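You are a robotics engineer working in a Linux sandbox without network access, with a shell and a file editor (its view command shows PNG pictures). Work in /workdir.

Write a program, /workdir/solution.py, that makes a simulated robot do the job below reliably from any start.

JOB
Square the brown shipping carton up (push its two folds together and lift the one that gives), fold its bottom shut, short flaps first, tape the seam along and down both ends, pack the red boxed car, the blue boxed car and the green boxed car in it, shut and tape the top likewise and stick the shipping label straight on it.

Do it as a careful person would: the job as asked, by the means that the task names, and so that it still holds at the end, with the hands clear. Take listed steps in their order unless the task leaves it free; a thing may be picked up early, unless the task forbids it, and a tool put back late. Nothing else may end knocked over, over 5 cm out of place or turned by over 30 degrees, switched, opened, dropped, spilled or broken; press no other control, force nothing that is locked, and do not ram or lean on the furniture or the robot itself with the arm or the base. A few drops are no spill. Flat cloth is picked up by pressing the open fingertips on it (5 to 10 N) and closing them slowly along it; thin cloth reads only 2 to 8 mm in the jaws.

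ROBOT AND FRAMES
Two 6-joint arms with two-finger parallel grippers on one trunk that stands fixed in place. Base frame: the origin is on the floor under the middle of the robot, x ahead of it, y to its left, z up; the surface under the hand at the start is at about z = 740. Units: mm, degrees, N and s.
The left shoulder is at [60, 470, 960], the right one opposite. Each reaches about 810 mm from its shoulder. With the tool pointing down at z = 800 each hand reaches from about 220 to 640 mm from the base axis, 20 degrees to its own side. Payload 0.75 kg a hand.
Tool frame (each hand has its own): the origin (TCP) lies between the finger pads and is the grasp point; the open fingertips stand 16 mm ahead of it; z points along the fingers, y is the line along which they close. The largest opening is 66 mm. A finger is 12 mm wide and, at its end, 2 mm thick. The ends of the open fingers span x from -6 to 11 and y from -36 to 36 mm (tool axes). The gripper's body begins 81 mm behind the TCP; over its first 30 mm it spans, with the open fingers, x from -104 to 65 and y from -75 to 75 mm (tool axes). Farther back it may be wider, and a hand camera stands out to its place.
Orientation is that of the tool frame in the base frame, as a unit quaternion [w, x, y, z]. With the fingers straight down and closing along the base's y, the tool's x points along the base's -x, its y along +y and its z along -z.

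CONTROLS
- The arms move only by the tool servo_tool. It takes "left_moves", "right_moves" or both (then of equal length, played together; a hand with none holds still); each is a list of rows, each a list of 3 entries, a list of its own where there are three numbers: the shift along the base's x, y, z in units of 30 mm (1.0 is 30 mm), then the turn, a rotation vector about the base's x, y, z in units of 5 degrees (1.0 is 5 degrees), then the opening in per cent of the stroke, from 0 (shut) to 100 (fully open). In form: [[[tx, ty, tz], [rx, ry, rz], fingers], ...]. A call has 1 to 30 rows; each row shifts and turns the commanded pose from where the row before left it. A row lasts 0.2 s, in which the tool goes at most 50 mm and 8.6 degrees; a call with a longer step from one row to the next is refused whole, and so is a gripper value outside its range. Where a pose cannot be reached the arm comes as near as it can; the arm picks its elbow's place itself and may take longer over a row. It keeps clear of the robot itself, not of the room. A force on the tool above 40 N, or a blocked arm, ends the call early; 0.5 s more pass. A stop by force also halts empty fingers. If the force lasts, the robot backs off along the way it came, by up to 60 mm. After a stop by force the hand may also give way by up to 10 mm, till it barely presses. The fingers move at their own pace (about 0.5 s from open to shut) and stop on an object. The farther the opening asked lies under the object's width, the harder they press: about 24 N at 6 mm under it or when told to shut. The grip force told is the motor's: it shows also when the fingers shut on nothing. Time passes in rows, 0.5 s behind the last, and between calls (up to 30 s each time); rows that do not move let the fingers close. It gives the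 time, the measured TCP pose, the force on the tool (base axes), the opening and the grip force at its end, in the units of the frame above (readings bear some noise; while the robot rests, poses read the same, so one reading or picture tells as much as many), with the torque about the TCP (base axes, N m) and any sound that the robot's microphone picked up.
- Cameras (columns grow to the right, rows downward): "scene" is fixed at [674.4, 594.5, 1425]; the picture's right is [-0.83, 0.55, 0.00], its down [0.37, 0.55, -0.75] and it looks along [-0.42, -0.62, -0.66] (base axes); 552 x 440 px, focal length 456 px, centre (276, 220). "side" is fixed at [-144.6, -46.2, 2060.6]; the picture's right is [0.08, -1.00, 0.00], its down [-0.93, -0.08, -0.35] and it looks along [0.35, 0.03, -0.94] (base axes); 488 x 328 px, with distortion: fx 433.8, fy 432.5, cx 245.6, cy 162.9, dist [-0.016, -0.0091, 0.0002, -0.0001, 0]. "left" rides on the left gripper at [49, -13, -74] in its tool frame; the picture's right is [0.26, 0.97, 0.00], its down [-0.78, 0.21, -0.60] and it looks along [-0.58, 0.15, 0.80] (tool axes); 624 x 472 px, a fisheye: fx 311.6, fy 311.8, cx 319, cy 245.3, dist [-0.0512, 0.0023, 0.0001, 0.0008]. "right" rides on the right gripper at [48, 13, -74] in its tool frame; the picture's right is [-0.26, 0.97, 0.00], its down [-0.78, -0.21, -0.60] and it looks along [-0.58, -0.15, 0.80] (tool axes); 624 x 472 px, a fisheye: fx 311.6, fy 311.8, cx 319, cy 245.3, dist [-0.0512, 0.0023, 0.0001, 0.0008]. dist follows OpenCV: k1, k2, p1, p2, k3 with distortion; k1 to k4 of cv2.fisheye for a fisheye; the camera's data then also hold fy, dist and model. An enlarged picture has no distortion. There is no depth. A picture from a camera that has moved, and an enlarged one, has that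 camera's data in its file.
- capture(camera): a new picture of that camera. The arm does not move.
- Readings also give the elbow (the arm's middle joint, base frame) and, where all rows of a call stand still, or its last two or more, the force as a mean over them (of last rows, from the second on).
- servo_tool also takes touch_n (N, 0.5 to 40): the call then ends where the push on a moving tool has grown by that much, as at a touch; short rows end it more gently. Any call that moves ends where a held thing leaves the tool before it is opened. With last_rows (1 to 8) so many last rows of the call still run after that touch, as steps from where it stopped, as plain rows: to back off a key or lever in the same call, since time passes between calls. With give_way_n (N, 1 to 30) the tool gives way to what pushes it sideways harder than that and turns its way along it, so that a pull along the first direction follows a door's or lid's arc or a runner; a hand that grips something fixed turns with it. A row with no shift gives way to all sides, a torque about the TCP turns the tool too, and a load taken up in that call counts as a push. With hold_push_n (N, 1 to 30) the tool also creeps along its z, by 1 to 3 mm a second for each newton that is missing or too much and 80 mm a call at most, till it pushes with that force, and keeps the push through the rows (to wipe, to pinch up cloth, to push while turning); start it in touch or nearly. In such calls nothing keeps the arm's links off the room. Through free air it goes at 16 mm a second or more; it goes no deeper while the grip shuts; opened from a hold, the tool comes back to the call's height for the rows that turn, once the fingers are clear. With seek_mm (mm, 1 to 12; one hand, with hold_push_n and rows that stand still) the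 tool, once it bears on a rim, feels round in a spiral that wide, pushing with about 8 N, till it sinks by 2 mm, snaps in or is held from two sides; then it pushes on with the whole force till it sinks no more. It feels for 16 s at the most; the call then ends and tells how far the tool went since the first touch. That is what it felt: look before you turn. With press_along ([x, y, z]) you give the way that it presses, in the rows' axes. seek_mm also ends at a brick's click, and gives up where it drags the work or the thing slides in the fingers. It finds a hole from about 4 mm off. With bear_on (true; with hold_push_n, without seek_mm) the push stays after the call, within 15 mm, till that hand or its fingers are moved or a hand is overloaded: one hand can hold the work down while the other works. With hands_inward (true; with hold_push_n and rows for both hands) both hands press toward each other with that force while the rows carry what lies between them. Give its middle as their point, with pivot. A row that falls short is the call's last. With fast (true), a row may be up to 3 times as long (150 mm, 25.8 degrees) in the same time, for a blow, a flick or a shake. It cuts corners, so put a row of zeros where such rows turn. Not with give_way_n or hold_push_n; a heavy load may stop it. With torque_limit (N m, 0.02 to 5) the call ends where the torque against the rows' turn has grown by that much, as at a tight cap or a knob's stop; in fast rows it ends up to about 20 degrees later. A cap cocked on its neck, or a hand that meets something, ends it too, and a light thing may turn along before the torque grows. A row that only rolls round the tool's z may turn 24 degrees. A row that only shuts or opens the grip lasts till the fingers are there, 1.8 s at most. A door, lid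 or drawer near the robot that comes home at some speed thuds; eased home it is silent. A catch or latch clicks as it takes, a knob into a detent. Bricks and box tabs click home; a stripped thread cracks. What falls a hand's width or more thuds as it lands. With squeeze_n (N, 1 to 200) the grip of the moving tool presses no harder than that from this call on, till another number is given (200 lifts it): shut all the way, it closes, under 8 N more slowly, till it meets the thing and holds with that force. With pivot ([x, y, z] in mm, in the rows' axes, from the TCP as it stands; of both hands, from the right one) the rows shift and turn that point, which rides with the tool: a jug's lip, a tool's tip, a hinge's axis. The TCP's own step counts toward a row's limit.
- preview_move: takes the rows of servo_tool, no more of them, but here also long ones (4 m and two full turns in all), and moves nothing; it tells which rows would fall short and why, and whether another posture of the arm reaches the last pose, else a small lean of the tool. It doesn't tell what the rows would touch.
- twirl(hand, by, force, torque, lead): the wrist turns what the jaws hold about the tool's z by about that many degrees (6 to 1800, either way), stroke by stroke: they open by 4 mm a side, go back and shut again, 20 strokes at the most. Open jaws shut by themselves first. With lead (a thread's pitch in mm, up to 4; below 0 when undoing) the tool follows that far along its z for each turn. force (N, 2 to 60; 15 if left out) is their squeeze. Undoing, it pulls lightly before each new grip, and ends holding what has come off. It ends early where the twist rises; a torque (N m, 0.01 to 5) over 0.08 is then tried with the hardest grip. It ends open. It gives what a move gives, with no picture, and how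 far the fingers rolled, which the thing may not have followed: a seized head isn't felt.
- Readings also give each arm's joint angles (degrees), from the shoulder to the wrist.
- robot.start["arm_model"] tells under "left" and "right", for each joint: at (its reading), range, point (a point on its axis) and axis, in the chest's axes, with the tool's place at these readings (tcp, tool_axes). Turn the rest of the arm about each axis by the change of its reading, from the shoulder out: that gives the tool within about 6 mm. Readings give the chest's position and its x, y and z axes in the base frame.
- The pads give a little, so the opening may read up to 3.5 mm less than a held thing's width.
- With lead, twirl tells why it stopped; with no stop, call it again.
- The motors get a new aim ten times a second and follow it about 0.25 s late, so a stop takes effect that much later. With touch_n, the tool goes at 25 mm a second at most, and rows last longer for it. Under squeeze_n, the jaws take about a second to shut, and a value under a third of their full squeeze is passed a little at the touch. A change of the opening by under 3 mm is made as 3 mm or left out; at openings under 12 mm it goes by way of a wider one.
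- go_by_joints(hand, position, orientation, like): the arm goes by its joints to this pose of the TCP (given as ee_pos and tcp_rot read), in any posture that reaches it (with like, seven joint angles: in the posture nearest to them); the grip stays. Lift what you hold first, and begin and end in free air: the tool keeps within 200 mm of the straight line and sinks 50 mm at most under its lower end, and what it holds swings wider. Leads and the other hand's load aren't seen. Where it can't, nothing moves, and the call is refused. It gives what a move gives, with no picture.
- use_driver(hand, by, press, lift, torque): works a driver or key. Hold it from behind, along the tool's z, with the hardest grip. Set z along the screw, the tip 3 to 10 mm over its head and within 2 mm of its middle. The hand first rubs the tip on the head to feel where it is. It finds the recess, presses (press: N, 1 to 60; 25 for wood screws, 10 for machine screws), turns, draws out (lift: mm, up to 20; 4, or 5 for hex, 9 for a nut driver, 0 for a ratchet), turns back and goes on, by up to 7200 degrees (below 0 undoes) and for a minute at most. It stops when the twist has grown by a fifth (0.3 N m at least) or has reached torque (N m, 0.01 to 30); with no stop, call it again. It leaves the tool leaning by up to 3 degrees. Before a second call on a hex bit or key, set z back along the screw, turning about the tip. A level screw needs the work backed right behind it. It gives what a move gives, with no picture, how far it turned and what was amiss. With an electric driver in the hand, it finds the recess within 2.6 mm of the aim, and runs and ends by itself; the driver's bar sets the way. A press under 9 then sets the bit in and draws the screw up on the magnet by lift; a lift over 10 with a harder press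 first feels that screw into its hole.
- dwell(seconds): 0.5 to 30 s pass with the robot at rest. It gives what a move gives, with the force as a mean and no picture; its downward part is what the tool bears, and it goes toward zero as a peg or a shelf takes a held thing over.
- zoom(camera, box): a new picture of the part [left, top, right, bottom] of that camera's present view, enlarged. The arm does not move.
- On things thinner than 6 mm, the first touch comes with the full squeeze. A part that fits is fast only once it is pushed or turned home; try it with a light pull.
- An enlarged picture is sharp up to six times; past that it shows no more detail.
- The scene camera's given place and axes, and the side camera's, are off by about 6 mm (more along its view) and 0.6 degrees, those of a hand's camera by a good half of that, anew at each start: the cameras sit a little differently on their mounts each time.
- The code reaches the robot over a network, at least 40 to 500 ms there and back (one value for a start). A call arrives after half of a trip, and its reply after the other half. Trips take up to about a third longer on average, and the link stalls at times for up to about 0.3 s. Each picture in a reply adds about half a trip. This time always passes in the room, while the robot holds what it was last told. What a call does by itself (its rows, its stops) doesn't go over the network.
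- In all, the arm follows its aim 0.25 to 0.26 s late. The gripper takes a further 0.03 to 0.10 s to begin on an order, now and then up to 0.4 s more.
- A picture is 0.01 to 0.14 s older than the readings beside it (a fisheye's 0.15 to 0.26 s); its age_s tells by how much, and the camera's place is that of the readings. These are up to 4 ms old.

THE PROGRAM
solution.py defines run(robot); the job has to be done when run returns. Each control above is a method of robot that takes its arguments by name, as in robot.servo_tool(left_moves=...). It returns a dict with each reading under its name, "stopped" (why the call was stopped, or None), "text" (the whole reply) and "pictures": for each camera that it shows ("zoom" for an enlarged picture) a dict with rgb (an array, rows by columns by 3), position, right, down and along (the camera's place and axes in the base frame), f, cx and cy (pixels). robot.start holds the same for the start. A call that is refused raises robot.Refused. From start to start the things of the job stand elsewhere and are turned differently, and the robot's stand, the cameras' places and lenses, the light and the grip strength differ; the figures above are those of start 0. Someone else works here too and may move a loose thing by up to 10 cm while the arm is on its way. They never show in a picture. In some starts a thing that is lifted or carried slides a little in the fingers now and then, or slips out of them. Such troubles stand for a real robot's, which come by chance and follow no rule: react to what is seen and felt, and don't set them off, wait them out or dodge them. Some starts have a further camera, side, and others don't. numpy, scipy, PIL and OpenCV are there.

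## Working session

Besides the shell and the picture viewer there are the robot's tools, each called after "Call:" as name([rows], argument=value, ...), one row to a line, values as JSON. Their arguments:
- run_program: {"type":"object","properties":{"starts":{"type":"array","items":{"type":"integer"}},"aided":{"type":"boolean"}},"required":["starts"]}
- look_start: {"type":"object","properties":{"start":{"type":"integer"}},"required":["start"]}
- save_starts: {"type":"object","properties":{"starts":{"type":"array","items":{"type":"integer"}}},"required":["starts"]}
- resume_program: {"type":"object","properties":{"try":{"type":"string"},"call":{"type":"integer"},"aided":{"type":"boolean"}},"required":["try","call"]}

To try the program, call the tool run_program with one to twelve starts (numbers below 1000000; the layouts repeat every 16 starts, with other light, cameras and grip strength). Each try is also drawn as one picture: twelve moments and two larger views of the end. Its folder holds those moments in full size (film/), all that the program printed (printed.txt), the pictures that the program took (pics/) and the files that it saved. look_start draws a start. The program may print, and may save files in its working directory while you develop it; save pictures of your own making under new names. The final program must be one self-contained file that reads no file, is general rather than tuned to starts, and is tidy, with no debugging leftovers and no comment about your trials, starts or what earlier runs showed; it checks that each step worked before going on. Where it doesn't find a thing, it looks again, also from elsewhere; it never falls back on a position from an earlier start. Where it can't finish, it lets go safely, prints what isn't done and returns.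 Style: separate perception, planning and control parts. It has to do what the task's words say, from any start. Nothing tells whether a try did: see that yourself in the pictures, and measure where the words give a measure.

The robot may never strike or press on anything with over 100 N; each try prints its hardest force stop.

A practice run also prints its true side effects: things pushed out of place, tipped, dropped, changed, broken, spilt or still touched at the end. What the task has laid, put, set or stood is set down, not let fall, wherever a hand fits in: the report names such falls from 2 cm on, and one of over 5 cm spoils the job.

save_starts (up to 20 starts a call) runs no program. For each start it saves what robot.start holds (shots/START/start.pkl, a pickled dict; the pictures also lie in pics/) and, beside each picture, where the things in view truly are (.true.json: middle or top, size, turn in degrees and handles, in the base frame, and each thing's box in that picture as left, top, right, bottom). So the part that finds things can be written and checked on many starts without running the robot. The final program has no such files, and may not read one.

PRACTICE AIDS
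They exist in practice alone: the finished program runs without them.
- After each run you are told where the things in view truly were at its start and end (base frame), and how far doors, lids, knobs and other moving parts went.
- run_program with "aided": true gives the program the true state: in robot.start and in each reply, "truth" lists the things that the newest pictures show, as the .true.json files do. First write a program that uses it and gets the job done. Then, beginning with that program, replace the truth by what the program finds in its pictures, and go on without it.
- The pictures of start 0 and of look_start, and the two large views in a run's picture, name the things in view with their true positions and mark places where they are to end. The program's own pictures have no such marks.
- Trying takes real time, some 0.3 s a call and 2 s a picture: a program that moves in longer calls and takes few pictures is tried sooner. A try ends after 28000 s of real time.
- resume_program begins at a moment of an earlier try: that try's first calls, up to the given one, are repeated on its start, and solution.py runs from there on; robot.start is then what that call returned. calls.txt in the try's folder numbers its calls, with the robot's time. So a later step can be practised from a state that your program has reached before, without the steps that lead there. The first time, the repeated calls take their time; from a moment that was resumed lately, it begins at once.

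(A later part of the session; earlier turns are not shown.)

```bash
cd /workdir && cat src/h_plan.py
```

```text
# ---------------------------------------------------------------- planning: steps and obstacles

# A step: where each hand goes, the force with which it then pushes, and the speed.
Step = namedtuple("Step", "hands pushes speed", defaults=[None, 40.0])
# A grip: the tool before a thing, at it, and once the pads have set the thing square to them; all in the thing's frame.
Grip = namedtuple("Grip", "before at level")
CAMERA_EDGE, TIP_MIDDLE, BACK_EDGE = vec(9, 0, 17), vec(3.2, 0, 17), vec(-2.5, 0, 17)
SLACK = {side: np.zeros(3) for side in SIDES}


def reaching(point, R, nose=TIP_MIDDLE):
    """The tool pose with these axes that has its nose at a point."""
    return Pose(point - R @ nose, R)


def track(steps, side):
    return [step.hands[side] for step in steps if side in step.hands]


def one_hand(side, poses, push=None, speed=60.0):
    return [Step({side: pose}, None if push is None else {side: push}, speed) for pose in poses]


def taking_steps(side, place, grip):
    """Up to a thing, round it and up with it."""
    return one_hand(side, [place @ grip.before, place @ grip.at, (place @ grip.level).shifted(0, 0, 100)])


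def setting_steps(side, place, grip):
    pose = place @ grip.level
    return one_hand(side, [pose.shifted(0, 0, 100), pose], speed=40)


def choose(options, rate, enough=20.0):
    """Of (option, cost) pairs, the option whose least rating, less its cost, is greatest; and that rating."""
    def worth(rating):
        return min(rating, 2 * rating - 6)

    best, most = (None, -np.inf), -80.0
    for option, cost in sorted(options, key=lambda pair: pair[1]):
        least, ratings = enough, iter(rate(option))
        while worth(least) - cost > most:
            rating = next(ratings, None)
            if rating is None:
                best, most = (option, least), worth(least) - cost
            else:
                least = min(least, rating)
    return best


def stations(xs, ys, yaws, height, usual=None):
    """Level frames to choose from, with a cost for straying from the usual one, or from the first."""
    frames = [Pose((x, y, TABLE + height), rot_z(yaw)) for x in xs for y in ys for yaw in yaws]
    return [(frame, vec(*frame.gap(usual or frames[0])) @ (1 / 25, 1 / 6)) for frame in frames]


def between(start, goal, count):
    return [start.toward(goal, share) for share in np.linspace(0, 1, count)]


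def facing(carton, direction):
    """The same carton, with the seam counted from the end that suits a direction."""
    if carton.rim.x @ direction >= 0:
        return carton
    return carton._replace(rim=carton.rim @ Pose(R=rot_z(180)), flaps=np.roll(carton.flaps, 2))


def with_flaps(carton, long, angle):
    return carton._replace(flaps=np.where(np.arange(4) % 2 == long, angle, carton.flaps))


def carton_box(carton):
    """A block round the carton and its flaps."""
    angles = np.radians(carton.flaps)
    out = 74 * np.maximum(-np.sin(angles), 0) + np.tile(sheared(HALF_WALLS @ np.eye(2, 3), abs(carton.skew))[:2] + 1.5, 2)
    return Box.between(carton.rim, (-out[2], -out[3], -carton.depth), (out[0], out[1], 3 + 71 * np.cos(angles).max()))


def car_boxes(car):
    return {"box": Box(car, CAR)}


def gun_boxes(gun):
    return {"handle": Box.between(gun, (-157, -11, 0), (-20, 11, 45)),
            "roll": Box.between(gun, (-20, -30, 0), (88, 79, 58)),
            "nose": Box.between(gun, (80, -50, 0), (152, 15, 58))}


def feeder_boxes(label):
    return {"body": Box.between(label, (-60, -36, -75), (60, 84, 0)),
            "label": Box.between(label, (-38, -57, -2), (38, -36, 0))}


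def leaflet_boxes(leaflet):
    board = leaflet.turned(leaflet.x, -np.degrees(np.arctan2(*LEAFLET_TOP[1:])))
    return {"board": Box.between(board, (-215, -5, -40), (215, 110, 300)),
            "foot": Box.between(leaflet, (-215, 10, 0), (215, 200, 30))}


def dragging_steps(start, goal, spot, lean):
    """Both hands press on a level face, at a spot and opposite it, and drag the face's frame to a goal."""
    spots = {side: SIDE[side] * spot for side in SIDES}
    path = [facing_hands(frame.at(spots["left"]), frame.at(spots["right"]), lean, BACK_EDGE)
            for frame in between(start, goal, 4)]
    ways = {side: goal.at(spots[side]) - start.at(spots[side]) for side in SIDES}
    pressing = {side: -5 * EZ for side in SIDES}
    dragging = {side: 4 * way / max(np.linalg.norm(way), 15) - 5 * EZ for side, way in ways.items()}
    above = [{side: pose.shifted(0, 0, 45) for side, pose in hands.items()} for hands in (path[0], path[-1])]
    return [Step(above[0], SLACK), Step(path[0], SLACK), Step(path[0], pressing), Step(path[0], dragging),
            *[Step(hands, dragging) for hands in path[1:]], Step(path[-1], pressing), Step(path[-1], SLACK), Step(above[1])]


# ---------------------------------------------------------------- planning: squaring

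ON_FOLD, FOLD_LEAN, FINGER_WIDTH = -15.0, 16.0, 11.5
FLAT_TO_MIDDLE = Pose((SHORT / 2, 0, 9))
FLAT_SPOTS = [vec(120, 0, 0), vec(90, 0, 0), vec(105, -40, 0), vec(105, 40, 0)]
# The walls' angle, the force along the diagonal, and the left hand's lean.
GIVING = [(8, 15, 19), (16, 14.5, 22), (25, 12, 22), (35, 8, 22)]
OPENING = [(45, 6, 22), (60, 4.6, 26), (75, 3.8, 31), (90, 3.3, 36), (70, 1.8, 31), (50, 0, 22)]
# How far folded card springs back (degrees), and the moment at which the four folds yield (N mm).
SPRINGBACK, YIELDING = 44.0, 400.0


def facing_hands(left, right, lean, nose=CAMERA_EDGE):
    """Both hands at two points, leaning away from each other."""
    across = unit((right - left) * vec(1, 1, 0))
    return {side: reaching(point, axes_zx(turn(np.cross(EZ, across), SIDE[side] * lean) @ -EZ, -SIDE[side] * across), nose)
            for side, point in zip(SIDES, (left, right))}


def outer_folds(flat, angle, gap=0.0, lean=FOLD_LEAN):
    """Where the fingertips meet the two folds of the lying carton; the left ones just clear the table."""
    return (flat.at(-LONG / 2 - gap, ON_FOLD, FINGER_WIDTH * heading(lean)[1]),
            flat.at(vec(LONG / 2 + gap, ON_FOLD, 3) + SHORT * rot_y(-angle)[:, 0]))


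def beside_folds(flat, angle, gap, lift=0.0):
    return facing_hands(*np.add(outer_folds(flat, angle, gap), lift * EZ), FOLD_LEAN)


def pushing_folds(flat, strokes):
    """Push the two folds together and lift the right one, which gives."""
    steps = []
    for angle, force, lean in strokes:
        left, right = outer_folds(flat, angle, 0, lean)
        hands = {**facing_hands(left, right, lean), "right": facing_hands(left, right, FOLD_LEAN)["right"]}
        push = force * unit(right - left)
        steps.append(Step(hands, {"left": (push @ flat.x) * flat.x, "right": 0.5 * EZ - push}, 30))
    return steps


def opening_steps(flat, angle, place):
    """Come down beside the folds; make them give; slide the carton to a place, open it wide, and come away."""
    return ([Step(beside_folds(flat, angle, 6, 50)), Step(beside_folds(flat, angle, 6, 25))],
            [Step(beside_folds(flat, angle, -2), None, 15)]
            + pushing_folds(flat, [(angle, 11, FOLD_LEAN)] + [stroke for stroke in GIVING if stroke[0] > angle]),
            pushing_folds(place, OPENING) + [Step(beside_folds(place, 45, 12, lift), SLACK) for lift in (8, 60)])


def wall_frame(tube, number):
    """A frame in the middle of a flap's crease, x along the crease and z up the flap."""
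    along = sheared(heading(90 * number + 90), tube.skew)
    return tube.rim @ Pose(sheared(CREASES[number] * vec(1, 1, 0), tube.skew), axes_zx(EZ, along))


def wall_boxes(tube):
    return {number: Box.between(wall_frame(tube, number), (-half, -2, -RIM_ON_FLAPS), (half, 2, 74))
            for number, half in enumerate((SHORT / 2, LONG / 2) * 2)}


def rolled_tubes(tube, place):
    """The lying carton on its way up: its far edge trails to the place, and it then rolls over that edge."""
    edge = sheared(vec(0, -HALF_WALLS[1], -RIM_ON_FLAPS), tube.skew)
    start, goal = tube.rim.at(edge), place.at(edge)
    rims = [Pose(R=turn(tube.rim.x, -tip) @ tube.rim.R) for tip in (0, 10, 25, 40, 55, 68, 80, 90)]
    return [open_tube(rim.shifted(start + share * (goal - start) - rim.at(edge)), tube.skew)
            for rim, share in zip(rims, (0, 0.1, 0.4, 0.7, 1, 1, 1, 1))]


def raising_steps(tube, place, number, along, slant, camera):
    """The right hand pinches a flap of the lying carton and stands it up at a place, from and to free air."""
    pinch = reaching(vec(along, 0, 50), axes_zx(rot_y(slant) @ -EZ, camera * EX))
    path = [wall_frame(rolled, number) @ pinch for rolled in rolled_tubes(tube, place)]
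    return one_hand("right", [path[0].advanced(-55)] + path + [path[-1].advanced(-55)])


def bending_steps(tube, place, past):
    """Both hands straddle the sharp corners of the standing carton; they bend it past square, and come away."""
    sense, start = np.copysign(1, tube.skew), 90 - abs(tube.skew)
    first = tube.rim.R @ sheared(vec(LONG, sense * SHORT, 0) / 2, tube.skew)
    swing = wrap(yaw_of(place.R @ vec(LONG, sense * SHORT, 0)) - yaw_of(first))

    def step(angle, share, strain, gap=0.0):
        span = np.linalg.norm(LONG * EX + SHORT * heading(angle))
        sine, cosine = heading(90 - angle / 2)[:2]
        half = rot_z(share * swing) @ unit(first) * (span / 2 + (3.8 - 8 * cosine) / sine + gap)
        middle = tube.rim.toward(place, share).at(0, 0, -20)
        push = unit(half) * np.clip(strain / SPRINGBACK, 0, 1) * YIELDING * span / (LONG * SHORT * heading(angle)[1])
        return Step(facing_hands(middle - half, middle + half, 52), {"left": push, "right": -push}, 45)

    return ([step(start, 0, 0, 45), step(start, 0, 0)],
            [step(angle, min(1, (angle - start) / 30), angle - start) for angle in np.linspace(start, 90 + past, 7)[1:]]
            + [step(90 + share * past, 1, share * past) for share in (0.6, 0.3, 0)] + [step(90, 1, 0, 45)])


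# ---------------------------------------------------------------- planning: flaps

class Flap:
    """One flap, by its crease and the level direction that leads out of the carton there."""

    def __init__(self, rim, number):
        self.out, self.crease = rim.R @ heading(90 * number), rim.at(CREASES[number])
        self.along = np.cross(EZ, self.out)

    def inward(self, angle):
        """The direction in which the flap is pushed shut."""
        return turn(self.along, -angle) @ -self.out

    def face(self, angle, radius):
        """A point on the outer face."""
        return self.crease + turn(self.along, -angle) @ EZ * radius - 1.9 * self.inward(angle)

    def hand(self, angle, radius, lean, camera_out=False):
        """The pose in which a hand that leans outward has its fingertips on the flap."""
        R = axes_zx(turn(self.along, lean) @ -EZ, (EZ - self.out) * (-1 if camera_out else 1))
        rocked = 5.8 * abs(np.sin(np.radians(90 - angle - lean)))
        return reaching(self.face(angle, radius), rot_z(20) @ R if camera_out else R).advanced(-rocked)


def folding_steps(rim, long, strokes, speed=40.0):
    """Both hands fold two facing flaps; a stroke is an angle, a radius, the hands' lean and a force."""
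    flaps = {"left": Flap(rim, 1 if long else 2), "right": Flap(rim, 3 if long else 0)}
    return [Step({side: flap.hand(angle, radius, lean, long and side == "right") for side, flap in flaps.items()},
                 {side: force * flap.inward(angle) for side, flap in flaps.items()}, speed)
            for angle, radius, lean, force in strokes]


def short_flap_steps(rim, angle=0.0):
    """Fold the short flaps well past shut, so that they stay down; and come away."""
    away = folding_steps(rim, False, [(100, 31, 29, 4), (50, 40, 29, 0)], 60)
    away.append(Step({side: pose.advanced(-70) for side, pose in away[-1].hands.items()}, SLACK, 120))
    return folding_steps(rim, False, [(angle - 16, 55, 80, 0), (angle, 55, 80, 0), (8, 55, 76, 5), (20, 55, 66, 5),
                                      (40, 53, 48, 5), (65, 46, 32, 5.5), (92, 33, 29, 7.5), (114, 30, 29, 9),
                                      (138, 29, 28, 11)]), away


def long_flap_steps(rim, angle=0.0):
    """Bring the long flaps to where they bear on the short ones; shut them from there; and come away."""
    away = folding_steps(rim, True, [(50, 55, 50, 0), (25, 70, 50, 0)], 60)
    away.append(Step({side: pose.advanced(-40) for side, pose in away[-1].hands.items()}, SLACK, 100))
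    return (folding_steps(rim, True, [(angle - 18, 60, 80, 0), (angle, 60, 80, 0), (angle / 2 + 2, 60, 80, 4),
                                      (8, 60, 78, 5), (17, 60, 72, 7), (21, 60, 70, 11), (24, 60, 70, 14)], 20),
            folding_steps(rim, True, [(35, 60, 58, 8), (50, 58, 52, 7), (70, 55, 50, 7), (90, 50, 50, 8)], 30), away)


def spreading_steps(rim):
    """Bend both long flaps outward from inside."""
    flaps = {"left": Flap(rim, 1), "right": Flap(rim, 3)}
    return [Step({side: reaching(flap.face(angle, radius) + (3.8 + gap) * flap.inward(angle),
                                 axes_zx(turn(flap.along, lean) @ -EZ, -flap.out), BACK_EDGE)
                  for side, flap in flaps.items()},
                 {side: -force * flap.inward(angle) for side, flap in flaps.items()})
            for angle, radius, lean, gap, force in ((0, 92, 14, 20, 0), (0, 58, 14, 20, 0), (8, 58, 14, 0, 0),
                                                    (0, 58, 14, 0, 5), (-20, 58, 16, 0, 6), (-45, 58, 25, 0, 6),
                                                    (-15, 60, 14, 12, 0), (-10, 100, 14, 10, 0))]


FLAP_PINCHES = [((lean, camera), abs(lean - 12) / 6) for lean in (0, 12, 24) for camera in (1, -1)]


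def sliding_steps(carton, goal, lean, camera):
    """The right hand pinches the near long flap and slides the carton to a goal, from and to free air."""
    flap, angle = Flap(carton.rim, 3), carton.flaps[3]
    up = turn(flap.along, -angle) @ EZ
    grip = reaching(flap.crease + up * 48, axes_zx(turn(flap.inward(angle), lean) @ -up, camera * carton.rim.x))
    path = [rim @ carton.rim.inv() @ grip for rim in between(carton.rim, goal, 5)]
    return one_hand("right", [grip.advanced(-50)] + path + [path[-1].advanced(-50)])


# ---------------------------------------------------------------- planning: turning the carton over
#
# The body is a frame in the middle between the walls, x along the seam and z toward the end that is still open.

BODY_CORNERS = np.array([(x, y, z) for x in (-HALF_WALLS[0], HALF_WALLS[0]) for y in (-HALF_WALLS[1], HALF_WALLS[1])
                         for z in (-55.2, 126.4)])


def set_on_table(body, height=0.0):
    return body.shifted(0, 0, TABLE + height - body.at(BODY_CORNERS)[:, 2].min())


def open_carton(body):
    return Carton(body @ BODY_TO_RIM, RIM_ON_BOTTOM, np.zeros(4))


def quarter_turn(body, goal, spot, last_lean):
    """Both hands press the long walls at one spot and roll the carton over by a right angle."""
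    camera, steps = goal.R.T @ -EZ, []
    rolling = [(share, 20, 0, 8, 70) for share in np.linspace(0, 1, 7)]
    for share, height, gap, force, speed in [(0, 0, 25, 0, 40), (0, 0, 0, 0, 40), (0, 0, 0, 8, 40), *rolling,
                                             (1, -2, 0, 7, 30), (1, -2, 0, 0, 30), (1, 5, 25, 0, 40)]:
        R = body.toward(goal, share).R
        carried = set_on_table(Pose((1 - share) * body.at(spot) + share * goal.at(spot) - R @ spot, R), height)
        lean, hands, pushes = last_lean * max(0.0, 4 * share - 3), {}, {}
        for side in SIDES:
            inward = SIDE[side] * np.sign(body.y[1]) * carried.y
            hands[side] = reaching(carried.at(spot) - inward * (HALF_WALLS[1] + gap + 0.1 * lean),
                                   axes_zx(turn(np.cross(EZ, inward), lean) @ inward, R @ camera))
            pushes[side] = force * inward + 0.6 * EZ * (height > 10)
        steps.append(Step(hands, pushes, speed))
    return steps


def turning_over(body, station, sense):
    """The body on its side and on its bottom at the station, each with the spot that is pressed and the lean."""
    axis = station.y * np.sign(station.y @ body.y)
    down = np.column_stack([np.cross(axis, -EZ), axis, -EZ])
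    lying, upright = (set_on_table(Pose(station.p, turn(station.y, sense * angle) @ down)) for angle in (90, 180))
    along = 45 * np.sign(lying.x[2])
    return (lying, vec(along, 0, -21), 0), (upright, vec(along, 0, 37), 12)


# ---------------------------------------------------------------- planning: taping

ROLLER, ROLLER_RADIUS, PINCH = vec(138, -37, 29), 12.5, vec(-41, 0, 20)
ON_WALL, ON_TOP = HALF_WALLS[0] + ROLLER_RADIUS, 1.9 + ROLLER_RADIUS
GUN_BALLS = np.concatenate([
    Box.between(Pose(), (-157, -11, 14), (-27, 11, 44)).balls(), Box.between(Pose(), (-5, -15, 0), (75, 65, 58)).balls(30),
    [(*(vec(34, 25, z) + 39 * heading(a)), 15) for a in range(0, 360, 30) for z in (14, 44)],
    [(x, y, z, r) for x, y, r in ((138, -37, 12.5), (126, -15, 10), (103, -5, 14)) for z in (10, 29, 48)]])
GUN_GRIP = reaching(vec(-35, 0, 13), axes_zx(rot_y(-35) @ -EZ, EX))
# Once lifted, the gun's nose sinks between the pads.
HANGING_GUN = GUN_GRIP.inv() @ Pose(PINCH, rot_y(19)) @ Pose(-PINCH)
GUN_OPENING = 50
GUN_GRIPS = [(Grip(at.shifted(turn(EX, roll) @ EZ * 60), at, GUN_GRIP), abs(roll) / 1.5)
             for roll in (0, -9, 9, -18, 18, -27, 27)
             for at in [GUN_GRIP.turned(EX, roll, vec(0, 0, 25)).shifted(0, 0, max(0, abs(roll) - 18) / 3)]]


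def gun_steps(rim, held, strokes, left=None):
    """A stroke gives the roller's place along the seam and over the rim, the gun's slope, and the push."""
    steps = []
    for along, height, slope, ahead, up in strokes:
        R = axes_zx(-rim.y, turn(rim.y, slope) @ rim.x)
        gun = Pose(rim.at(along, 0, height) - R @ ROLLER, R)
        pushes = {"right": up * EZ - ahead * rim.x, **({} if left is None else {"left": left})}
        steps.append(Step({"right": gun @ held.inv()}, pushes, 25))
    return steps


BEFORE_WALL = [(140, -10, 97, 0, 0), (132, -46, 99, 0, 0)]
UP_WALL = [(ON_WALL, -46, 99, 7, 0), (ON_WALL, -25, 96, 7, 2), (ON_WALL, -4, 93, 7, 2), (ON_WALL, -1, 92, 2.5, 2)]
ONTO_TOP = [(ON_WALL, 0, 90, 2.5, 2), (115, 10, 88, 2, 2), (110, 18, 86, 2, 2), (93, 18, 84, 2, 1),
            (93, ON_TOP, 82, 1.5, -9), (45, ON_TOP, 78, 1.5, -10), (45, ON_TOP, 78, 0.5, -10)]
ALONG_TOP = [(-20, ON_TOP, 56, 1.2, -10)]
TO_THE_EDGE = [(-82, ON_TOP, 45, 1, -9), (-100, ON_TOP, 42, 1, -5), (-112, 11, 40, 1, -4), (-122, 2, 38, 1, -3),
               (-124, -8, 37, 1, -2)]
DOWN_WALL = [(-ON_WALL, -8, 37, -7, -2), (-ON_WALL, -40, 37, -7, -2)]
TEAR_OFF = [(-121, -40, 40, 0, 0), (-150, -15, 47, 0, 0), (-160, 25, 62, 0, 0), (-166, 62, 68, 0, 0)]
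WHOLE_STROKE = BEFORE_WALL + UP_WALL + ONTO_TOP + ALONG_TOP + TO_THE_EDGE + DOWN_WALL + TEAR_OFF


def over_both_flaps(rim, height, along=-55.0, across=0.0, lean=18.0):
    """The left hand, fingertips spread across the seam."""
    return reaching(rim.at(along, across, height), axes_zx(turn(rim.y, -lean) @ -EZ, -rim.x))


def behind_the_gun(rim, height):
    """The left hand, shut, on the far flap beside the tape."""
    return reaching(rim.at(50, 55, height), axes_zx(turn(rim.R @ heading(210), 22) @ -EZ, -rim.y))


# ---------------------------------------------------------------- planning: packing
#
# A car's frame lies in the middle of its box, x along it. The hand takes it by one end and leans over the other,
# which keeps the hand's body between the flaps.

FLOOR = TABLE + 7.6
BERTHS = ((61.0, 31.0), (-61.0, -31.0), (0.0, 0.0))


def car_grips(holds, rolls):
    """Grips from either end; a hold is a place along the car and the hand's lean along it."""
    grips = []
    for end, (along, lean), roll in product((0, 180), holds, rolls):
        level = Pose(R=rot_z(end)) @ reaching(vec(along, 0, CAR[2] / 2 - 19), axes_zx(rot_y(lean) @ -EZ, EX))
        at = level.turned(EX, roll, about=10 * EZ)
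        grips.append((Grip(at.advanced(-60), at, level), abs(roll) / 1.5 + abs(lean) / 15))
    return grips


PACKING_GRIPS = car_grips([(-38, 28)], (0, -12, 12))
SHIFTING_GRIPS = car_grips([(0, 0), (10, 25), (-10, -25), (35, 45), (-35, -40)], (0, -18, 18))


def berth(rim, size, number, height):
    """Where a car is let go: across the carton, and at its ends rolled so that the hand leans to the middle."""
    along, roll = BERTHS[number]
    R = turn(rim.y, -roll) @ rim.R @ rot_z(90)
    return Pose(vec(*rim.at(along, 0, 0)[:2], FLOOR + height + np.abs(R[2]) @ size / 2), R)


def packing_steps(carton, size, number, held):
    """Over the carton, inside it, and down; the last car stops short so that the fingers open above the others."""
    rim = facing(carton, heading(45)).rim
    return one_hand("left", [berth(rim, size, number, height) @ held.inv() for height in (195, 70, 9 * (number == 2))])


# ---------------------------------------------------------------- planning: the label

LABEL_BALLS = Box.between(Pose(), (-38, -57, -24), (38, 57, 2)).balls()
LABEL_PINCH, LABEL_DROOP, LABEL_ACROSS = vec(0, -43, 0), 14.0, -31.0
TOP_SPOTS = [vec(72, -48, 0), vec(82, -20, 0)]
DABS = (-30, -48, -12, 4, 20, 35, 49)


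def label_hand(pitch, slant, camera):
    """The hand at the label's free end, dipping by pitch and turned by slant in the plane of its pads."""
    plane = turn(EX, -pitch)
    return reaching(LABEL_PINCH, axes_zy(plane @ heading(90 - slant), -camera * plane[:, 2]))


def label_grips(slant, camera):
    poses = {pitch: label_hand(pitch, slant, camera) for pitch in (33, 27, 37, 41, 46)}
    return [(Grip(pose.shifted(0, -32, 0), pose, pose), abs(pitch - 33) / 4) for pitch, pose in poses.items()]


def drooping(label):
    return label @ Pose(LABEL_PINCH, turn(EX, -LABEL_DROOP)) @ Pose(-LABEL_PINCH)


def label_seat(rim):
    """Where the label goes: lengthwise on one long flap, between the seam and the edge."""
    return rim @ Pose((0, LABEL_ACROSS, 2.2), rot_z(90))


def laying_steps(seat, held, pitch=17.0):
    """The hanging far edge touches first; the hand then sinks and draws back, which unrolls the label."""
    touch, poses = 100 * np.sin(np.radians(pitch + LABEL_DROOP)), []
    for height in (touch + 45, touch + 12, 0.8 * touch, 0.5 * touch, 12):
        pinch = seat.at(0, 57 - np.sqrt(100 ** 2 - min(height, touch) ** 2), height)
        R = turn(seat.x, -pitch) @ seat.R
        poses.append(Pose(pinch - R @ LABEL_PINCH, R) @ held.inv())
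    return one_hand("right", poses, speed=30)


def leaving_steps(seat, hand):
    """Draw the open fingers off the label's end."""
    away = hand.shifted(-43 * seat.y)
    return one_hand("right", [away], speed=25) + one_hand("right", [away.shifted(0, 0, 50)])


def on_label(rim, along, height):
    return over_both_flaps(rim, 2.2 + height, along, LABEL_ACROSS, 25.0)


def dabbing_steps(rim, along):
    """The left hand presses the label down at one place, and lifts."""
    above, on = on_label(rim, along, 18), on_label(rim, along, 0)
    return one_hand("left", [above, on], np.zeros(3), 50) + one_hand("left", [on], -8 * EZ) + one_hand("left", [above], np.zeros(3))
```

```bash
cd /workdir && cat src/k_ctrl.py
```

```text
# ---------------------------------------------------------------- control

ROW_SECONDS = 0.2
STROKE = 66.0
NOTHING = np.zeros((0, 4))


class Trouble(Exception):
    """A step did not come off."""


class Arm:
    """One arm: where it truly is (pose), where it is meant to be (aim) and what it was told (sent).

    Its joints sag under gravity and stick within a dead band, so orders lead the aim by both."""

    SAG = vec(0.13, 0.143, 0.167, 0.58, 0.58, 0.58)
    GIVE = vec(0.68, 0.2, 0.19, 1.15, 0.45, 1.5)
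    STICK = vec(0.14, 0.28, 0.26, 0.15, 0.15, 0.15)
    STICK_UNDER_LOAD = vec(0, 0.06, 0.03, 0.1, 0.1, 0.1)

    def __init__(self, side):
        self.side = side
        self.errors = ArmErrors(side)
        self.sent = None
        self.grip = STROKE
        self.hold()

    def read(self, reply):
        key = self.side + "_"
        self.reading = Pose(reply[key + "ee_pos"], from_quat(reply[key + "tcp_rot"]))
        self.joints = np.array(reply[key + "joint angles"], float)[[0, 1, 3, 4, 5, 6]]
        self.force = np.array(reply.get(key + "mean force", reply[key + "ft_force"]), float)
        self.opening = float(reply[key + "opening"])
        if self.sent is None:
            self.give_in()

    @property
    def pose(self):
        return self.errors.tool(self.joints) @ arm_chain(self.side, self.joints)[2].inv() @ self.reading

    @property
    def tip(self):
        return self.pose.at(self.nose)

    def lag(self):
        """From where the nose is to where it is meant to be."""
        return self.aim.at(self.nose) - self.tip

    def hand(self, opening=None):
        """Balls that make up the hand and what it holds."""
        opening = max(self.grip, self.opening) if opening is None else opening
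        return np.concatenate([hand_balls(self.side, opening), self.burden])

    def hold(self, balls=NOTHING, load=None, nose=TIP_MIDDLE):
        """Note what the hand holds: its balls, its mass and middle, and the point that does the pushing."""
        self.burden, self.load, self.nose = balls, load, nose

    def balls(self):
        return arm_balls(self.side, self.posture, self.errors, self.hand())

    def give_in(self):
        """Take the present place as the aim, as the robot does after a stop."""
        self.sent, self.aim, self.posture = self.reading, self.pose, self.joints
        self.lean, self.trim, self.push = np.zeros(6), np.zeros(6), np.zeros(3)

    def recalibrate(self, errors):
        self.errors, self.aim = errors, errors.tool(self.posture)

    def order(self, aim, push):
        """Take on a new aim and a force to push with there; returns the pose to ask for."""
        joints = self.errors.joints(aim, self.posture)
        if joints is None:
            raise Trouble(f"the {self.side} arm cannot reach {aim.p.round()}")
        own, lever = own_weight(self.side, joints), levers(self.side, joints, self.nose)
        borne = -lever @ push
        if self.load:
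            borne += levers(self.side, joints, self.load[1])[:, 2] * -9.81 * self.load[0]
        bracing = self.GIVE * (lever @ (push - self.push))
        self.lean = np.clip(self.lean + (joints - self.posture + bracing) / 0.1, -1, 1)
        self.trim = self.trim * np.exp(-np.abs(joints - self.posture).max() / 25)
        self.aim, self.posture, self.push = aim, joints, push
        stick = self.STICK + self.STICK_UNDER_LOAD * np.abs(own + borne)
        return arm_chain(self.side, joints + self.lean * stick - self.SAG * own - self.GIVE * borne + self.trim)[2]

    def compliance(self):
        """How far (mm) the nose gives for each newton, as a matrix."""
        lever = levers(self.side, self.posture, self.nose)
        return lever.T @ (np.radians(self.GIVE)[:, None] * lever) * 1000

    def felt(self):
        """The force with which the nose pushes, from how the joints are deflected."""
        miss = self.posture - self.errors.joints(self.pose, self.posture)
        doubt = self.STICK + self.STICK_UNDER_LOAD * np.abs(own_weight(self.side, self.posture))
        bends = levers(self.side, self.posture, self.nose) * (self.GIVE / doubt)[:, None]
        return self.push + np.linalg.solve(bends.T @ bends + np.eye(3) / 400, bends.T @ (miss / doubt))

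    def row(self, aim, push):
        """The row of servo_tool that heads for an aim."""
        order = self.order(aim, push)
        shift, spun = order.p - self.sent.p, to_rotvec(order.R @ self.sent.R.T)
        shift *= min(1.0, 49.0 / max(np.linalg.norm(shift), 1e-9))
        spun *= min(1.0, 8.5 / max(np.linalg.norm(spun), 1e-9))
        self.sent = moved_camera(self.sent, np.append(shift, spun))
        return [np.round(shift / 30, 6).tolist(), np.round(spun / 5, 6).tolist(), self.grip / STROKE * 100]

    def correct(self):
        """Lead each joint further toward its aim by what it now falls short."""
        miss = np.clip(self.posture - self.errors.joints(self.pose, self.posture), -2, 2)
        astray = np.abs(miss) > 0.08
        self.trim = self.trim + np.where(astray & (self.lean * np.sign(miss) > 0.5), miss, 0)
        self.lean = np.where(astray, np.sign(miss), self.lean)


class Rig:
    """The robot's controls, in terms of true poses."""

    def __init__(self, robot):
        self.robot = robot
        self.arms = {side: Arm(side) for side in SIDES}
        self.left, self.right = self.arms["left"], self.arms["right"]
        self.table_tints = {}
        self.things = {}
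        self.sounds = ""
        self.note(robot.start)

    def note(self, reply):
        self.sounds += "".join(line for line in reply.get("text", "").splitlines() if line.startswith("heard"))
        for arm in self.arms.values():
            arm.read(reply)
        return reply

    def steps(self, paths, speed, spin):
        """One aim per row for each hand, through its waypoints, the hands keeping step."""
        aims = {side: [self.arms[side].aim] for side in paths}
        for leg in range(max(len(path) for path in paths.values())):
            ends = {side: path[min(leg, len(path) - 1)] for side, path in paths.items()}
            gaps = [aims[side][-1].gap(end) for side, end in ends.items()]
            count = max(1, int(np.ceil(max(max(mm / speed, deg / spin) for mm, deg in gaps) / ROW_SECONDS)))
            for side, end in ends.items():
                start = aims[side][-1]
                aims[side] += [start.toward(end, (k + 1) / count) for k in range(count)]
        return {side: poses[1:] for side, poses in aims.items()}

    def move(self, paths=None, grips=None, pushes=None, speed=180.0, spin=35.0, rest=0, **options):
        """Straight moves through waypoints, openings in mm, pushes in N; returns why they were stopped, or None."""
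        paths = {side: [path] if isinstance(path, Pose) else list(path) for side, path in (paths or {}).items()}
        for side, grip in (grips or {}).items():
            self.arms[side].grip = float(np.clip(grip, 0, STROKE))
            paths.setdefault(side, [self.arms[side].aim])
        for side in pushes or {}:
            paths.setdefault(side, [self.arms[side].aim] * 3)
        return self.play(self.steps(paths, speed, spin), rest, pushes, **options)

    def play(self, aims, rest=0, pushes=None, **options):
        """Send one row for each aim; each hand's push changes evenly on the way."""
        plans = {}
        for side, poses in aims.items():
            now = self.arms[side].push
            plan = list(zip(poses, np.linspace(now, (pushes or {}).get(side, now), len(poses) + 1)[1:]))
            plans[side] = plan + plan[-1:] * rest
        for first in range(0, len(next(iter(plans.values()))), 30):
            rows = {side + "_moves": [self.arms[side].row(aim, push) for aim, push in plan[first:first + 30]]
                    for side, plan in plans.items()}
            stopped = self.note(self.robot.servo_tool(**rows, **options))["stopped"]
            if stopped:
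                for side in aims:
                    self.arms[side].give_in()
                return stopped
        return None

    def perform(self, steps, lag=30.0):
        """Run steps one by one; a stop, or a hand that stays far behind its aim, is trouble."""
        for step in steps:
            stopped = self.move(step.hands, pushes=step.pushes, speed=step.speed, spin=22, rest=1)
            if stopped:
                raise Trouble(stopped)
            if any(np.linalg.norm(self.arms[side].lag()) > lag for side in step.hands):
                raise Trouble("a hand strayed from its way")

    def grip(self, side, opening):
        """Work the fingers; returns the opening that they come to."""
        self.move(grips={side: opening}, rest=3)
        return self.arms[side].opening

    def dwell(self, seconds):
        self.note(self.robot.dwell(seconds=seconds))

    def settle(self, *sides, within=1.5):
        """Trim out what is left between aim and place, in free air."""
        for _ in range(3):
            astray = [arm for arm in map(self.arms.get, sides) if max(arm.aim.gap(arm.pose)) > within]
            if not astray:
                return
            for arm in astray:
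                arm.correct()
            self.play({arm.side: [arm.aim] for arm in astray}, rest=1)

    def back_off(self, *sides, by=45.0):
        """End all pushing and draw hands back, against their fingers' direction and a little upward."""
        self.move({side: self.arms[side].pose for side in sides}, pushes={side: np.zeros(3) for side in sides}, rest=1)
        ways = {side: [arm.aim.shifted(by * way) for way in (0.4 * EZ - arm.aim.z, 0.7 * EZ - 0.4 * arm.aim.z, EZ)
                       if self.room(side).follow([arm.aim.shifted(by * way)], arm.posture)]
                for side, arm in self.arms.items() if side in sides}
        if any(ways.values()):
            self.move({side: way[0] for side, way in ways.items() if way}, speed=70, rest=1)

    def room(self, side, without=(), hand=None, alone=False):
        """What an arm has to keep clear of, leaving out the things whose names begin as given."""
        arm, other = self.arms[side], self.arms[SIDES[side == "left"]]
        boxes = {name: box for name, box in {**FIXTURES, **self.things}.items() if not name.startswith(tuple(without))}
        return Room(side, arm.errors, arm.hand() if hand is None else hand, boxes, None if alone else other.balls())

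    def best_posture(self, side, poses, without=(), hand=None):
        return self.room(side, without, hand, alone=True).best_posture(poses, self.arms[side].posture)

    def ease(self, steps, grips, without=("carton",)):
        """The room (mm) that each hand, empty and so far open, has on these steps."""
        for side, grip in grips.items():
            yield self.best_posture(side, track(steps, side), without, hand_balls(side, grip))[1]

    def clearance(self, boxes, without):
        """The least distance from these blocks to other things."""
        return self.room("left", ("table", *without)).block_gaps(np.concatenate([box.balls(26) for box in boxes])).min()

    def begin(self, steps, grips, without=("carton",), pace=1.0):
        """Bring each hand to the start of the steps, in the posture from which it follows them best."""
        postures = {side: self.best_posture(side, track(steps, side), without, self.arms[side].hand(grip))[0]
                    for side, grip in grips.items()}
        if any(posture is None for posture in postures.values()):
            raise Trouble("it is out of reach")
        for number, side in enumerate(grips):
            if number == 0:
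                self.make_way(side, postures[side])
            self.go(side, postures[side], grips[side], pace)
        self.settle(*grips)

    def make_way(self, side, posture):
        """Park the other arm if it is idle and stands where this one is to go."""
        other = self.arms[SIDES[side == "left"]]
        if not other.push.any() and not len(other.burden) and self.room(side).gaps(posture)[-1] < 45:
            self.park(other.side)

    def park(self, *sides):
        for side in sides:
            self.go(side, rest_joints(side))

    def go(self, side, posture, grip=None, pace=1.0):
        """Take an arm round all known things to a posture."""
        arm = self.arms[side]
        if np.abs(posture - arm.posture).max() < 0.05 and grip in (None, arm.grip):
            return
        route = self.room(side, hand=arm.hand(max(grip or 0, arm.grip, arm.opening))).route(arm.posture, posture)
        if route is None:
            raise Trouble(f"the {side} arm finds no way")
        arm.grip = arm.grip if grip is None else grip
        stopped = self.travel(side, route, pace)
        if not stopped and np.linalg.norm(arm.lag()) > 20:
            stopped = self.swing(side, posture)
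        if stopped:
            raise Trouble(f"the {side} arm was stopped on its way: {stopped}")

    def travel(self, side, route, pace=1.0):
        """Move by the joints through postures; where the wrist is nearly straight, rows won't do."""
        arm, postures = self.arms[side], []
        arm.trim = np.zeros(6)
        route = [arm.posture] + list(np.reshape(route, (-1, 6)))
        for a, b in zip(route, route[1:]):
            probes = [arm.errors.tool(q) for q in np.linspace(a, b, 9)]
            mm, deg = 8 * np.max([p.gap(q) for p, q in zip(probes, probes[1:])], axis=0)
            count = int(max(mm / 215, deg / 38, np.abs(b - a).max() / 46) / pace / ROW_SECONDS) + 1
            postures += list(np.linspace(a, b, count + 1)[1:])
        while postures:
            bent = [q[4] * np.sign(arm.posture[4]) > WRIST_BENT for q in postures]
            count = bent.index(False) if False in bent else len(bent)
            rows, postures = [arm.errors.tool(q) for q in postures[:count]], postures[count:]
            stopped = rows and self.play({side: rows}, 0 if postures else 2, {side: np.zeros(3)})
            if postures and not stopped:
                beyond = [k for k, q in enumerate(postures) if abs(q[4]) > WRIST_BENT] or [len(postures) - 1]
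                for count in beyond[:9:2]:
                    stopped = self.swing(side, postures[count])
                    if stopped != "refused":
                        break
                postures = postures[min(count + 1, len(postures) - 1):] if abs(arm.posture[4]) > WRIST_BENT else []
            if stopped:
                return stopped
        return None

    def swing(self, side, joints):
        """Go to a posture by the joints."""
        arm, pose = self.arms[side], arm_chain(side, joints)[2]
        try:
            stopped = self.note(self.robot.go_by_joints(
                hand=side, position=pose.p.tolist(), orientation=to_quat(pose.R),
                like=np.insert(joints, 2, 0.0).tolist()))["stopped"]
        except self.robot.Refused:
            return "refused"
        arm.give_in()
        if not stopped:
            arm.sent, arm.aim, arm.posture = pose, arm.errors.tool(joints), joints
        return stopped

    def view(self, camera, picture):
        """A picture with the camera's true pose, its colour cast and what the robot itself hides of it."""
        view = View(picture)
        view.camera = camera
        if camera in self.arms:
            arm = self.arms[camera]
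            view.joints = nearest_joints(camera, arm.reading, arm.joints)
            view.mount = arm.reading.inv() @ view.pose
            view.pose = arm.errors.camera(view)
        view = view.without(np.concatenate([arm_balls(side, arm.joints, arm.errors, hand_balls(side, arm.opening))
                                            for side, arm in self.arms.items()]))
        if camera not in self.table_tints:
            self.table_tints[camera] = table_tint(view)
        view.table_tint = self.table_tints[camera]
        return view

    def look(self, camera):
        return self.view(camera, self.robot.capture(camera=camera)["pictures"][camera])
```

```bash
cd /workdir && cat src/m_look.py; cat t13.py; cat t6.py | head -80
```

```text
# ---------------------------------------------------------------- looking: what stands where

Thing = namedtuple("Thing", "shape height yaws side distance boxes")
CARS = {f"{colour} car": colour for colour in ("red", "blue", "green")}
THINGS = {"gun": Thing(GUN, TABLE, range(0, 360, 8), "right", 280, gun_boxes),
          "feeder": Thing(FEEDER, LABEL_HEIGHT, range(-160, -19, 8), "right", 200, feeder_boxes),
          **{name: Thing(car_shape(colour), TABLE + CAR[2] / 2, range(0, 180, 10), "left", 200, car_boxes)
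             for name, colour in CARS.items()}}
SURE = 0.42


def within(a, b, mm, degrees):
    return bool(np.all(np.less(a.gap(b), (mm, degrees))))


class Watch:
    """Keeps track of the things on the table by looking at them, and tells the rig what is in its way."""

    def __init__(self, rig):
        self.rig = rig
        self.places = {}
        self.flat = self.carton = self.former = None
        self.skew = 0.0
        start = [rig.view(camera, picture) for camera, picture in rig.robot.start["pictures"].items()]
        self.fixed = [view.camera for view in start if view.camera not in SIDES]
        self.views = start

    def note(self, name, frame, boxes=None):
        self.places[name] = frame
        self.rig.things.update({f"{name} {part}": box for part, box in (boxes or THINGS[name].boxes)(frame).items()})

    def forget(self, name):
        self.rig.things = {key: box for key, box in self.rig.things.items() if not key.startswith(name)}

    def look_from(self, side, target, distance, elevation=60.0, unlike=(), toward=None):
        """A picture of a target by a hand's camera, from another bearing than the pictures in unlike; [] if none."""
        rig, bearings = self.rig, [yaw_of(view.pose.p - target) for view in unlike]
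        posture = view_posture(rig.room(side), rig.arms[side].posture, target, distance, elevation, bearings, toward)
        if posture is None:
            return []
        rig.go(side, posture)
        return [rig.look(side)]

    def overview(self):
        """Pictures of the whole table, by the fixed cameras and by each empty hand from high up."""
        views = []
        for side, arm in self.rig.arms.items():
            if not len(arm.burden):
                for across in (60, 330):
                    views += self.look_from(side, vec(450, -across * SIDE[side], TABLE), 380, 70)
                self.rig.park(side)
        return views + [self.rig.look(camera) for camera in self.fixed]

    def survey(self):
        """Find the flat carton, calibrate both arms on it, and spot all other things."""
        rig = self.rig
        for side in SIDES:
            rig.swing(side, rest_joints(side))
        for attempt in range(3):
            self.views = (self.overview() if attempt else self.views) + [rig.look(camera) for camera in self.fixed]
            self.note_flat(spot(self.views, FLAT_CARTON, TABLE, range(-135, -44, 5)))
            if self.calibrate():
                break
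        else:
            raise Trouble("the flat carton is not found")
        self.views += self.overview()
        self.note("leaflet", find_leaflet(self.views[-6:]).frame, leaflet_boxes)
        for name in THINGS:
            self.note(name, self.spot(name, self.views))

    def spot(self, name, views, near=None):
        """Roughly where a thing is; the gun's handle is as red as a car."""
        thing, gun = THINGS[name], self.places.get("gun")
        taken = [gun.at(x, 0, 0) for x in (-130, -60, 34)] if name == "red car" else []
        return spot(views, thing.shape, thing.height, thing.yaws, near, taken)

    def calibrate(self):
        """Sight the flat carton from many postures; true if enough of the sightings agree."""
        rig, flat, shots = self.rig, self.flat, []
        errors = {side: ArmErrors(side) for side in SIDES}
        for side, arm in rig.arms.items():
            known = len(shots)
            for posture in survey_postures(side, flat, 9):
                rig.travel(side, posture)
                view = rig.look(side)
                self.views.append(view)
                sighting = sight_flat_carton(view, flat, 45 if len(shots) < known + 3 else 25)
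                if sighting:
                    shots.append((side, view.joints, view.mount, sighting))
                    if len(shots) <= known + 3:
                        flat, errors, _ = calibrate_arms(shots, flat, errors)
                        arm.recalibrate(errors[side])
            rig.travel(side, rest_joints(side))
        if not shots:
            return False
        flat, errors, misfits = calibrate_arms(shots, flat, errors)
        agreeing = [shot[0] for shot, misfit in zip(shots, misfits) if misfit < 6]
        if min(map(agreeing.count, SIDES)) < 6:
            errors = {side: ArmErrors(side) for side in SIDES}
        for side, arm in rig.arms.items():
            arm.recalibrate(errors[side])
        for view in self.views:
            if view.camera in SIDES:
                view.pose = errors[view.camera].camera(view)
        self.note_flat(flat)
        return min(map(agreeing.count, SIDES)) >= 6

    def note_flat(self, flat):
        self.flat, self.carton = flat, None
        self.rig.things["carton"] = flat_box(flat)

    def flat_stayed(self, sides):
        """Whether the flat carton lies where it did, as the hands see it from where they are."""
        fit = fit_on_table([self.rig.look(side) for side in sides], FLAT_CARTON, self.flat)
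        return fit.agreement > SURE and within(fit.frame, self.flat, 9, 3)

    def find_flat(self):
        """Find the flat carton anew; true if it is there."""
        middle, views = self.flat.at(SHORT / 2, 0, 0), []
        for side in SIDES * 2:
            views += self.look_from(side, middle, 340, 75, views)
            self.rig.park(side)
            rough = fit_on_table(views, FLAT_CARTON, spot(views, FLAT_CARTON, TABLE, range(-135, -44, 5)))
            sightings = [(sight_flat_carton(view, rough.frame, 12), view.pose) for view in views]
            sightings = [pair for pair in sightings if pair[0]]
            if len(sightings) >= 2:
                self.note_flat(place_flat_carton(sightings, rough.frame))
                return True
            middle = rough.frame.at(SHORT / 2, 0, 0) if rough.agreement > SURE else middle
        return False

    def find(self, name):
        """Look at a thing from close by; where it isn't seen, search for it, from elsewhere too."""
        thing, views = THINGS[name], []
        for attempt in range(6):
            place = self.places[name]
            if attempt == 3:
                views, place = [], self.spot(name, self.overview())
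            views += self.look_from(thing.side, place.p, thing.distance * (1 + 0.25 * len(views)), 62, views)
            fit = fit_on_table(views, thing.shape, place)
            if fit.agreement < SURE + 0.1 and views:
                rough = self.spot(name, views, place.p)
                fit = max(fit, fit_on_table(views, thing.shape, rough), key=lambda each: each.agreement)
            if fit.agreement > SURE:
                self.note(name, fit.frame)
                if within(fit.frame, place, 40, 180):
                    return fit.frame
        raise Trouble(f"the {name} is not found")

    def stayed(self, name):
        """Whether a thing lies about where it did, as the hand that is about to take it sees it."""
        thing, place = THINGS[name], self.places[name]
        fit = fit_on_table([self.rig.look(thing.side)], thing.shape, place, (6, 6, 4))
        if fit.agreement < SURE - 0.1 or not within(fit.frame, place, 8, 6):
            return False
        self.note(name, place.toward(fit.frame, 0.6))
        return True

    def in_hand(self, side, shape, held, pivot, spread, views):
        """A thing's frame in the tool's, as pictures show it; None if they don't."""
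        tool = self.rig.arms[side].pose
        fit = fit_held(views, shape, tool @ held, pivot, spread)
        return tool.inv() @ fit.frame if fit.agreement > SURE - 0.1 else None

    def expect(self, carton):
        """Note what the carton should be like after a step."""
        self.former, self.carton = self.carton, carton
        self.rig.things["carton"] = carton_box(carton)

    def see_carton(self):
        """Look at the carton from two sides, and from more where that leaves doubt."""
        guesses, views = [self.carton], []
        if self.former and not within(self.former.rim, self.carton.rim, 20, 10):
            guesses.append(self.former)
        sides = [side for side, arm in self.rig.arms.items() if not len(arm.burden)]
        for _ in range(3):
            for side in (sides * 2)[:2]:
                views += self.look_from(side, self.carton.rim.at(0, 0, -30), 340, 52, views)
            for guess in guesses:
                carton, self.skew, agreement = fit_carton(views, guess)
                if agreement > SURE + 0.1:
                    self.expect(carton)
                    self.former, self.views = None, views
                    return
        raise Trouble("the carton is not found as expected")

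    def carton_moved(self):
        """Look at the carton anew; true if it no longer stands where it did."""
        before = self.carton
        self.see_carton()
        return not within(self.carton.rim, before.rim, 8, 3)

    def carton_stayed(self, views):
        """Whether the carton stands where it did, by pictures from the hands that are about to touch it."""
        rim, depth, flaps = self.carton
        burdens = np.concatenate([placed(arm.pose, arm.burden) for arm in self.rig.arms.values()])
        fit = fit_on_table([view.without(burdens) for view in views], carton_shape(depth, flaps), rim)
        return fit.agreement > SURE - 0.1 and within(fit.frame, rim, 14, 6)

    def taped(self):
        """Whether tape shows along the seam and down the end at which it was torn off."""
        for points, outward in tape_patches(self.carton.rim):
            middle = points.mean(0)
            if not facing_views(self.views, middle, outward):
                self.views += self.look_from("left", middle, 250, 45, toward=yaw_of(outward))
            if mean_vote(facing_views(self.views, middle, outward), "tape", points) < -0.1:
                return False
        return True

    def in_carton(self, name):
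        """Whether a car shows through the carton's opening."""
        rim = self.carton.rim
        views = self.look_from("left", rim.at(0, 0, -50), 300, 85)
        opening = rim.at(lattice(range(-95, 96, 5), range(-68, 69, 4), [0]))
        return bool(views) and mean_vote(views, CARS[name], opening) > -0.94

    def label_lies(self, seat):
        """Whether the label is seen on its seat, and straight."""
        views = []
        for _ in range(2):
            views += self.look_from("left", seat.p, 250, 70, views)
            fit = fit_on_table(views, LABEL, seat)
            if fit.agreement > SURE - 0.1 and within(fit.frame, seat, 25, 8):
                return True
        return False
from t6 import *
L,B=setup(1); B=dict(FIXTURES)
hand=hand_balls('right',34)
for fx,fy in ((400,0),(450,0),(500,30),(400,-60),(450,-60),(360,0)):
    tube=lying_tube(Pose((fx,fy,740),rot_z(-93)),48); res=[]
    for number,alongs in ((0,(-20,0,20)),(1,(-50,0,50)),(2,(-20,0,20))):
        others=Room('right',None,None,{k:b for k,b in wall_boxes(tube).items() if k!=number})
        for along,slant,camera in product(alongs,(-55,-40,-20,0,20,40,55),(1,-1)):
            st=track(raising_steps(tube,Pose((400,fy-45,920),rot_z(-93)),number,along,slant,camera),'right')
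            g=min(others.block_gaps(placed(st[0].toward(st[1],x),hand)).min() for x in (0,.5,1))
            if g<6: continue
            r=why('right',st,B,hand)
            if r[0]>-10: res.append((min(r[0],g*1.5),f'{number},{along},{slant},{camera}:{r[0]:.0f}{r[1]}/{g:.0f}'))
    print(fx,fy,' '.join(x for _,x in sorted(res,reverse=True)[:9]))
from tl import *
LAY=pickle.load(open('layouts.pkl','rb'))
def setup(s):
    L={k:Pose(v[:3],rot_z(v[3])) for k,v in LAY[s].items()}; B=dict(FIXTURES)
    for n in L:
        if n!='flat': B.update({f'{n} {k}':b for k,b in (leaflet_boxes if n=='leaflet' else THINGS[n].boxes)(L[n]).items()})
    return L,B
def why(side,poses,B,hand,without=()):
    room=Room(side,ArmErrors(side),hand,{k:b for k,b in B.items() if not k.startswith(tuple(without))}); q,sc=room.best_posture(poses,rest_joints(side))
    if q is None: return -99,'x'
    P=[a.toward(b,x) for a,b in zip(poses,poses[1:]+poses[-1:]) for x in (0,.25,.5,.75)]; w=[(30,'')]
    for q in room.follow(P,q) or []: g=room.gaps(q)[:-1]; w.append(min((g.min(),room.names[g.argmin()].split()[0][:3]),(2*joint_margin(q),'j'),(q[2]-20,'e'),(2*abs(q[4])-10,'w')))
    return min(w)[0],min(w)[1]+'-'*int(q[4]<0)
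f=lambda r:'%3.0f%-4s'%r if r[0]>-99 else '  x    '
if __name__=='__main__':
  for s in range(16):
    L,B=setup(s); flat=L['flat']; o=f'{s:2d} L'
    for lean in (20,10,0,-10):
        o+=f(why('left',[beside_folds(flat,8,h,h,lean)['left'] for h in (50,3)],B,hand_balls('left',50),('table',)))
    o+=' R'
    for lean in (20,14,8,0):
        o+=f(why('right',[beside_folds(flat,8,50,50,lean)['right'],beside_folds(flat,8,4,4,lean)['right']]+track(opening_steps(flat,4,6,lean),'right'),B,hand_balls('right',50),('table',)))
    print(o)
```

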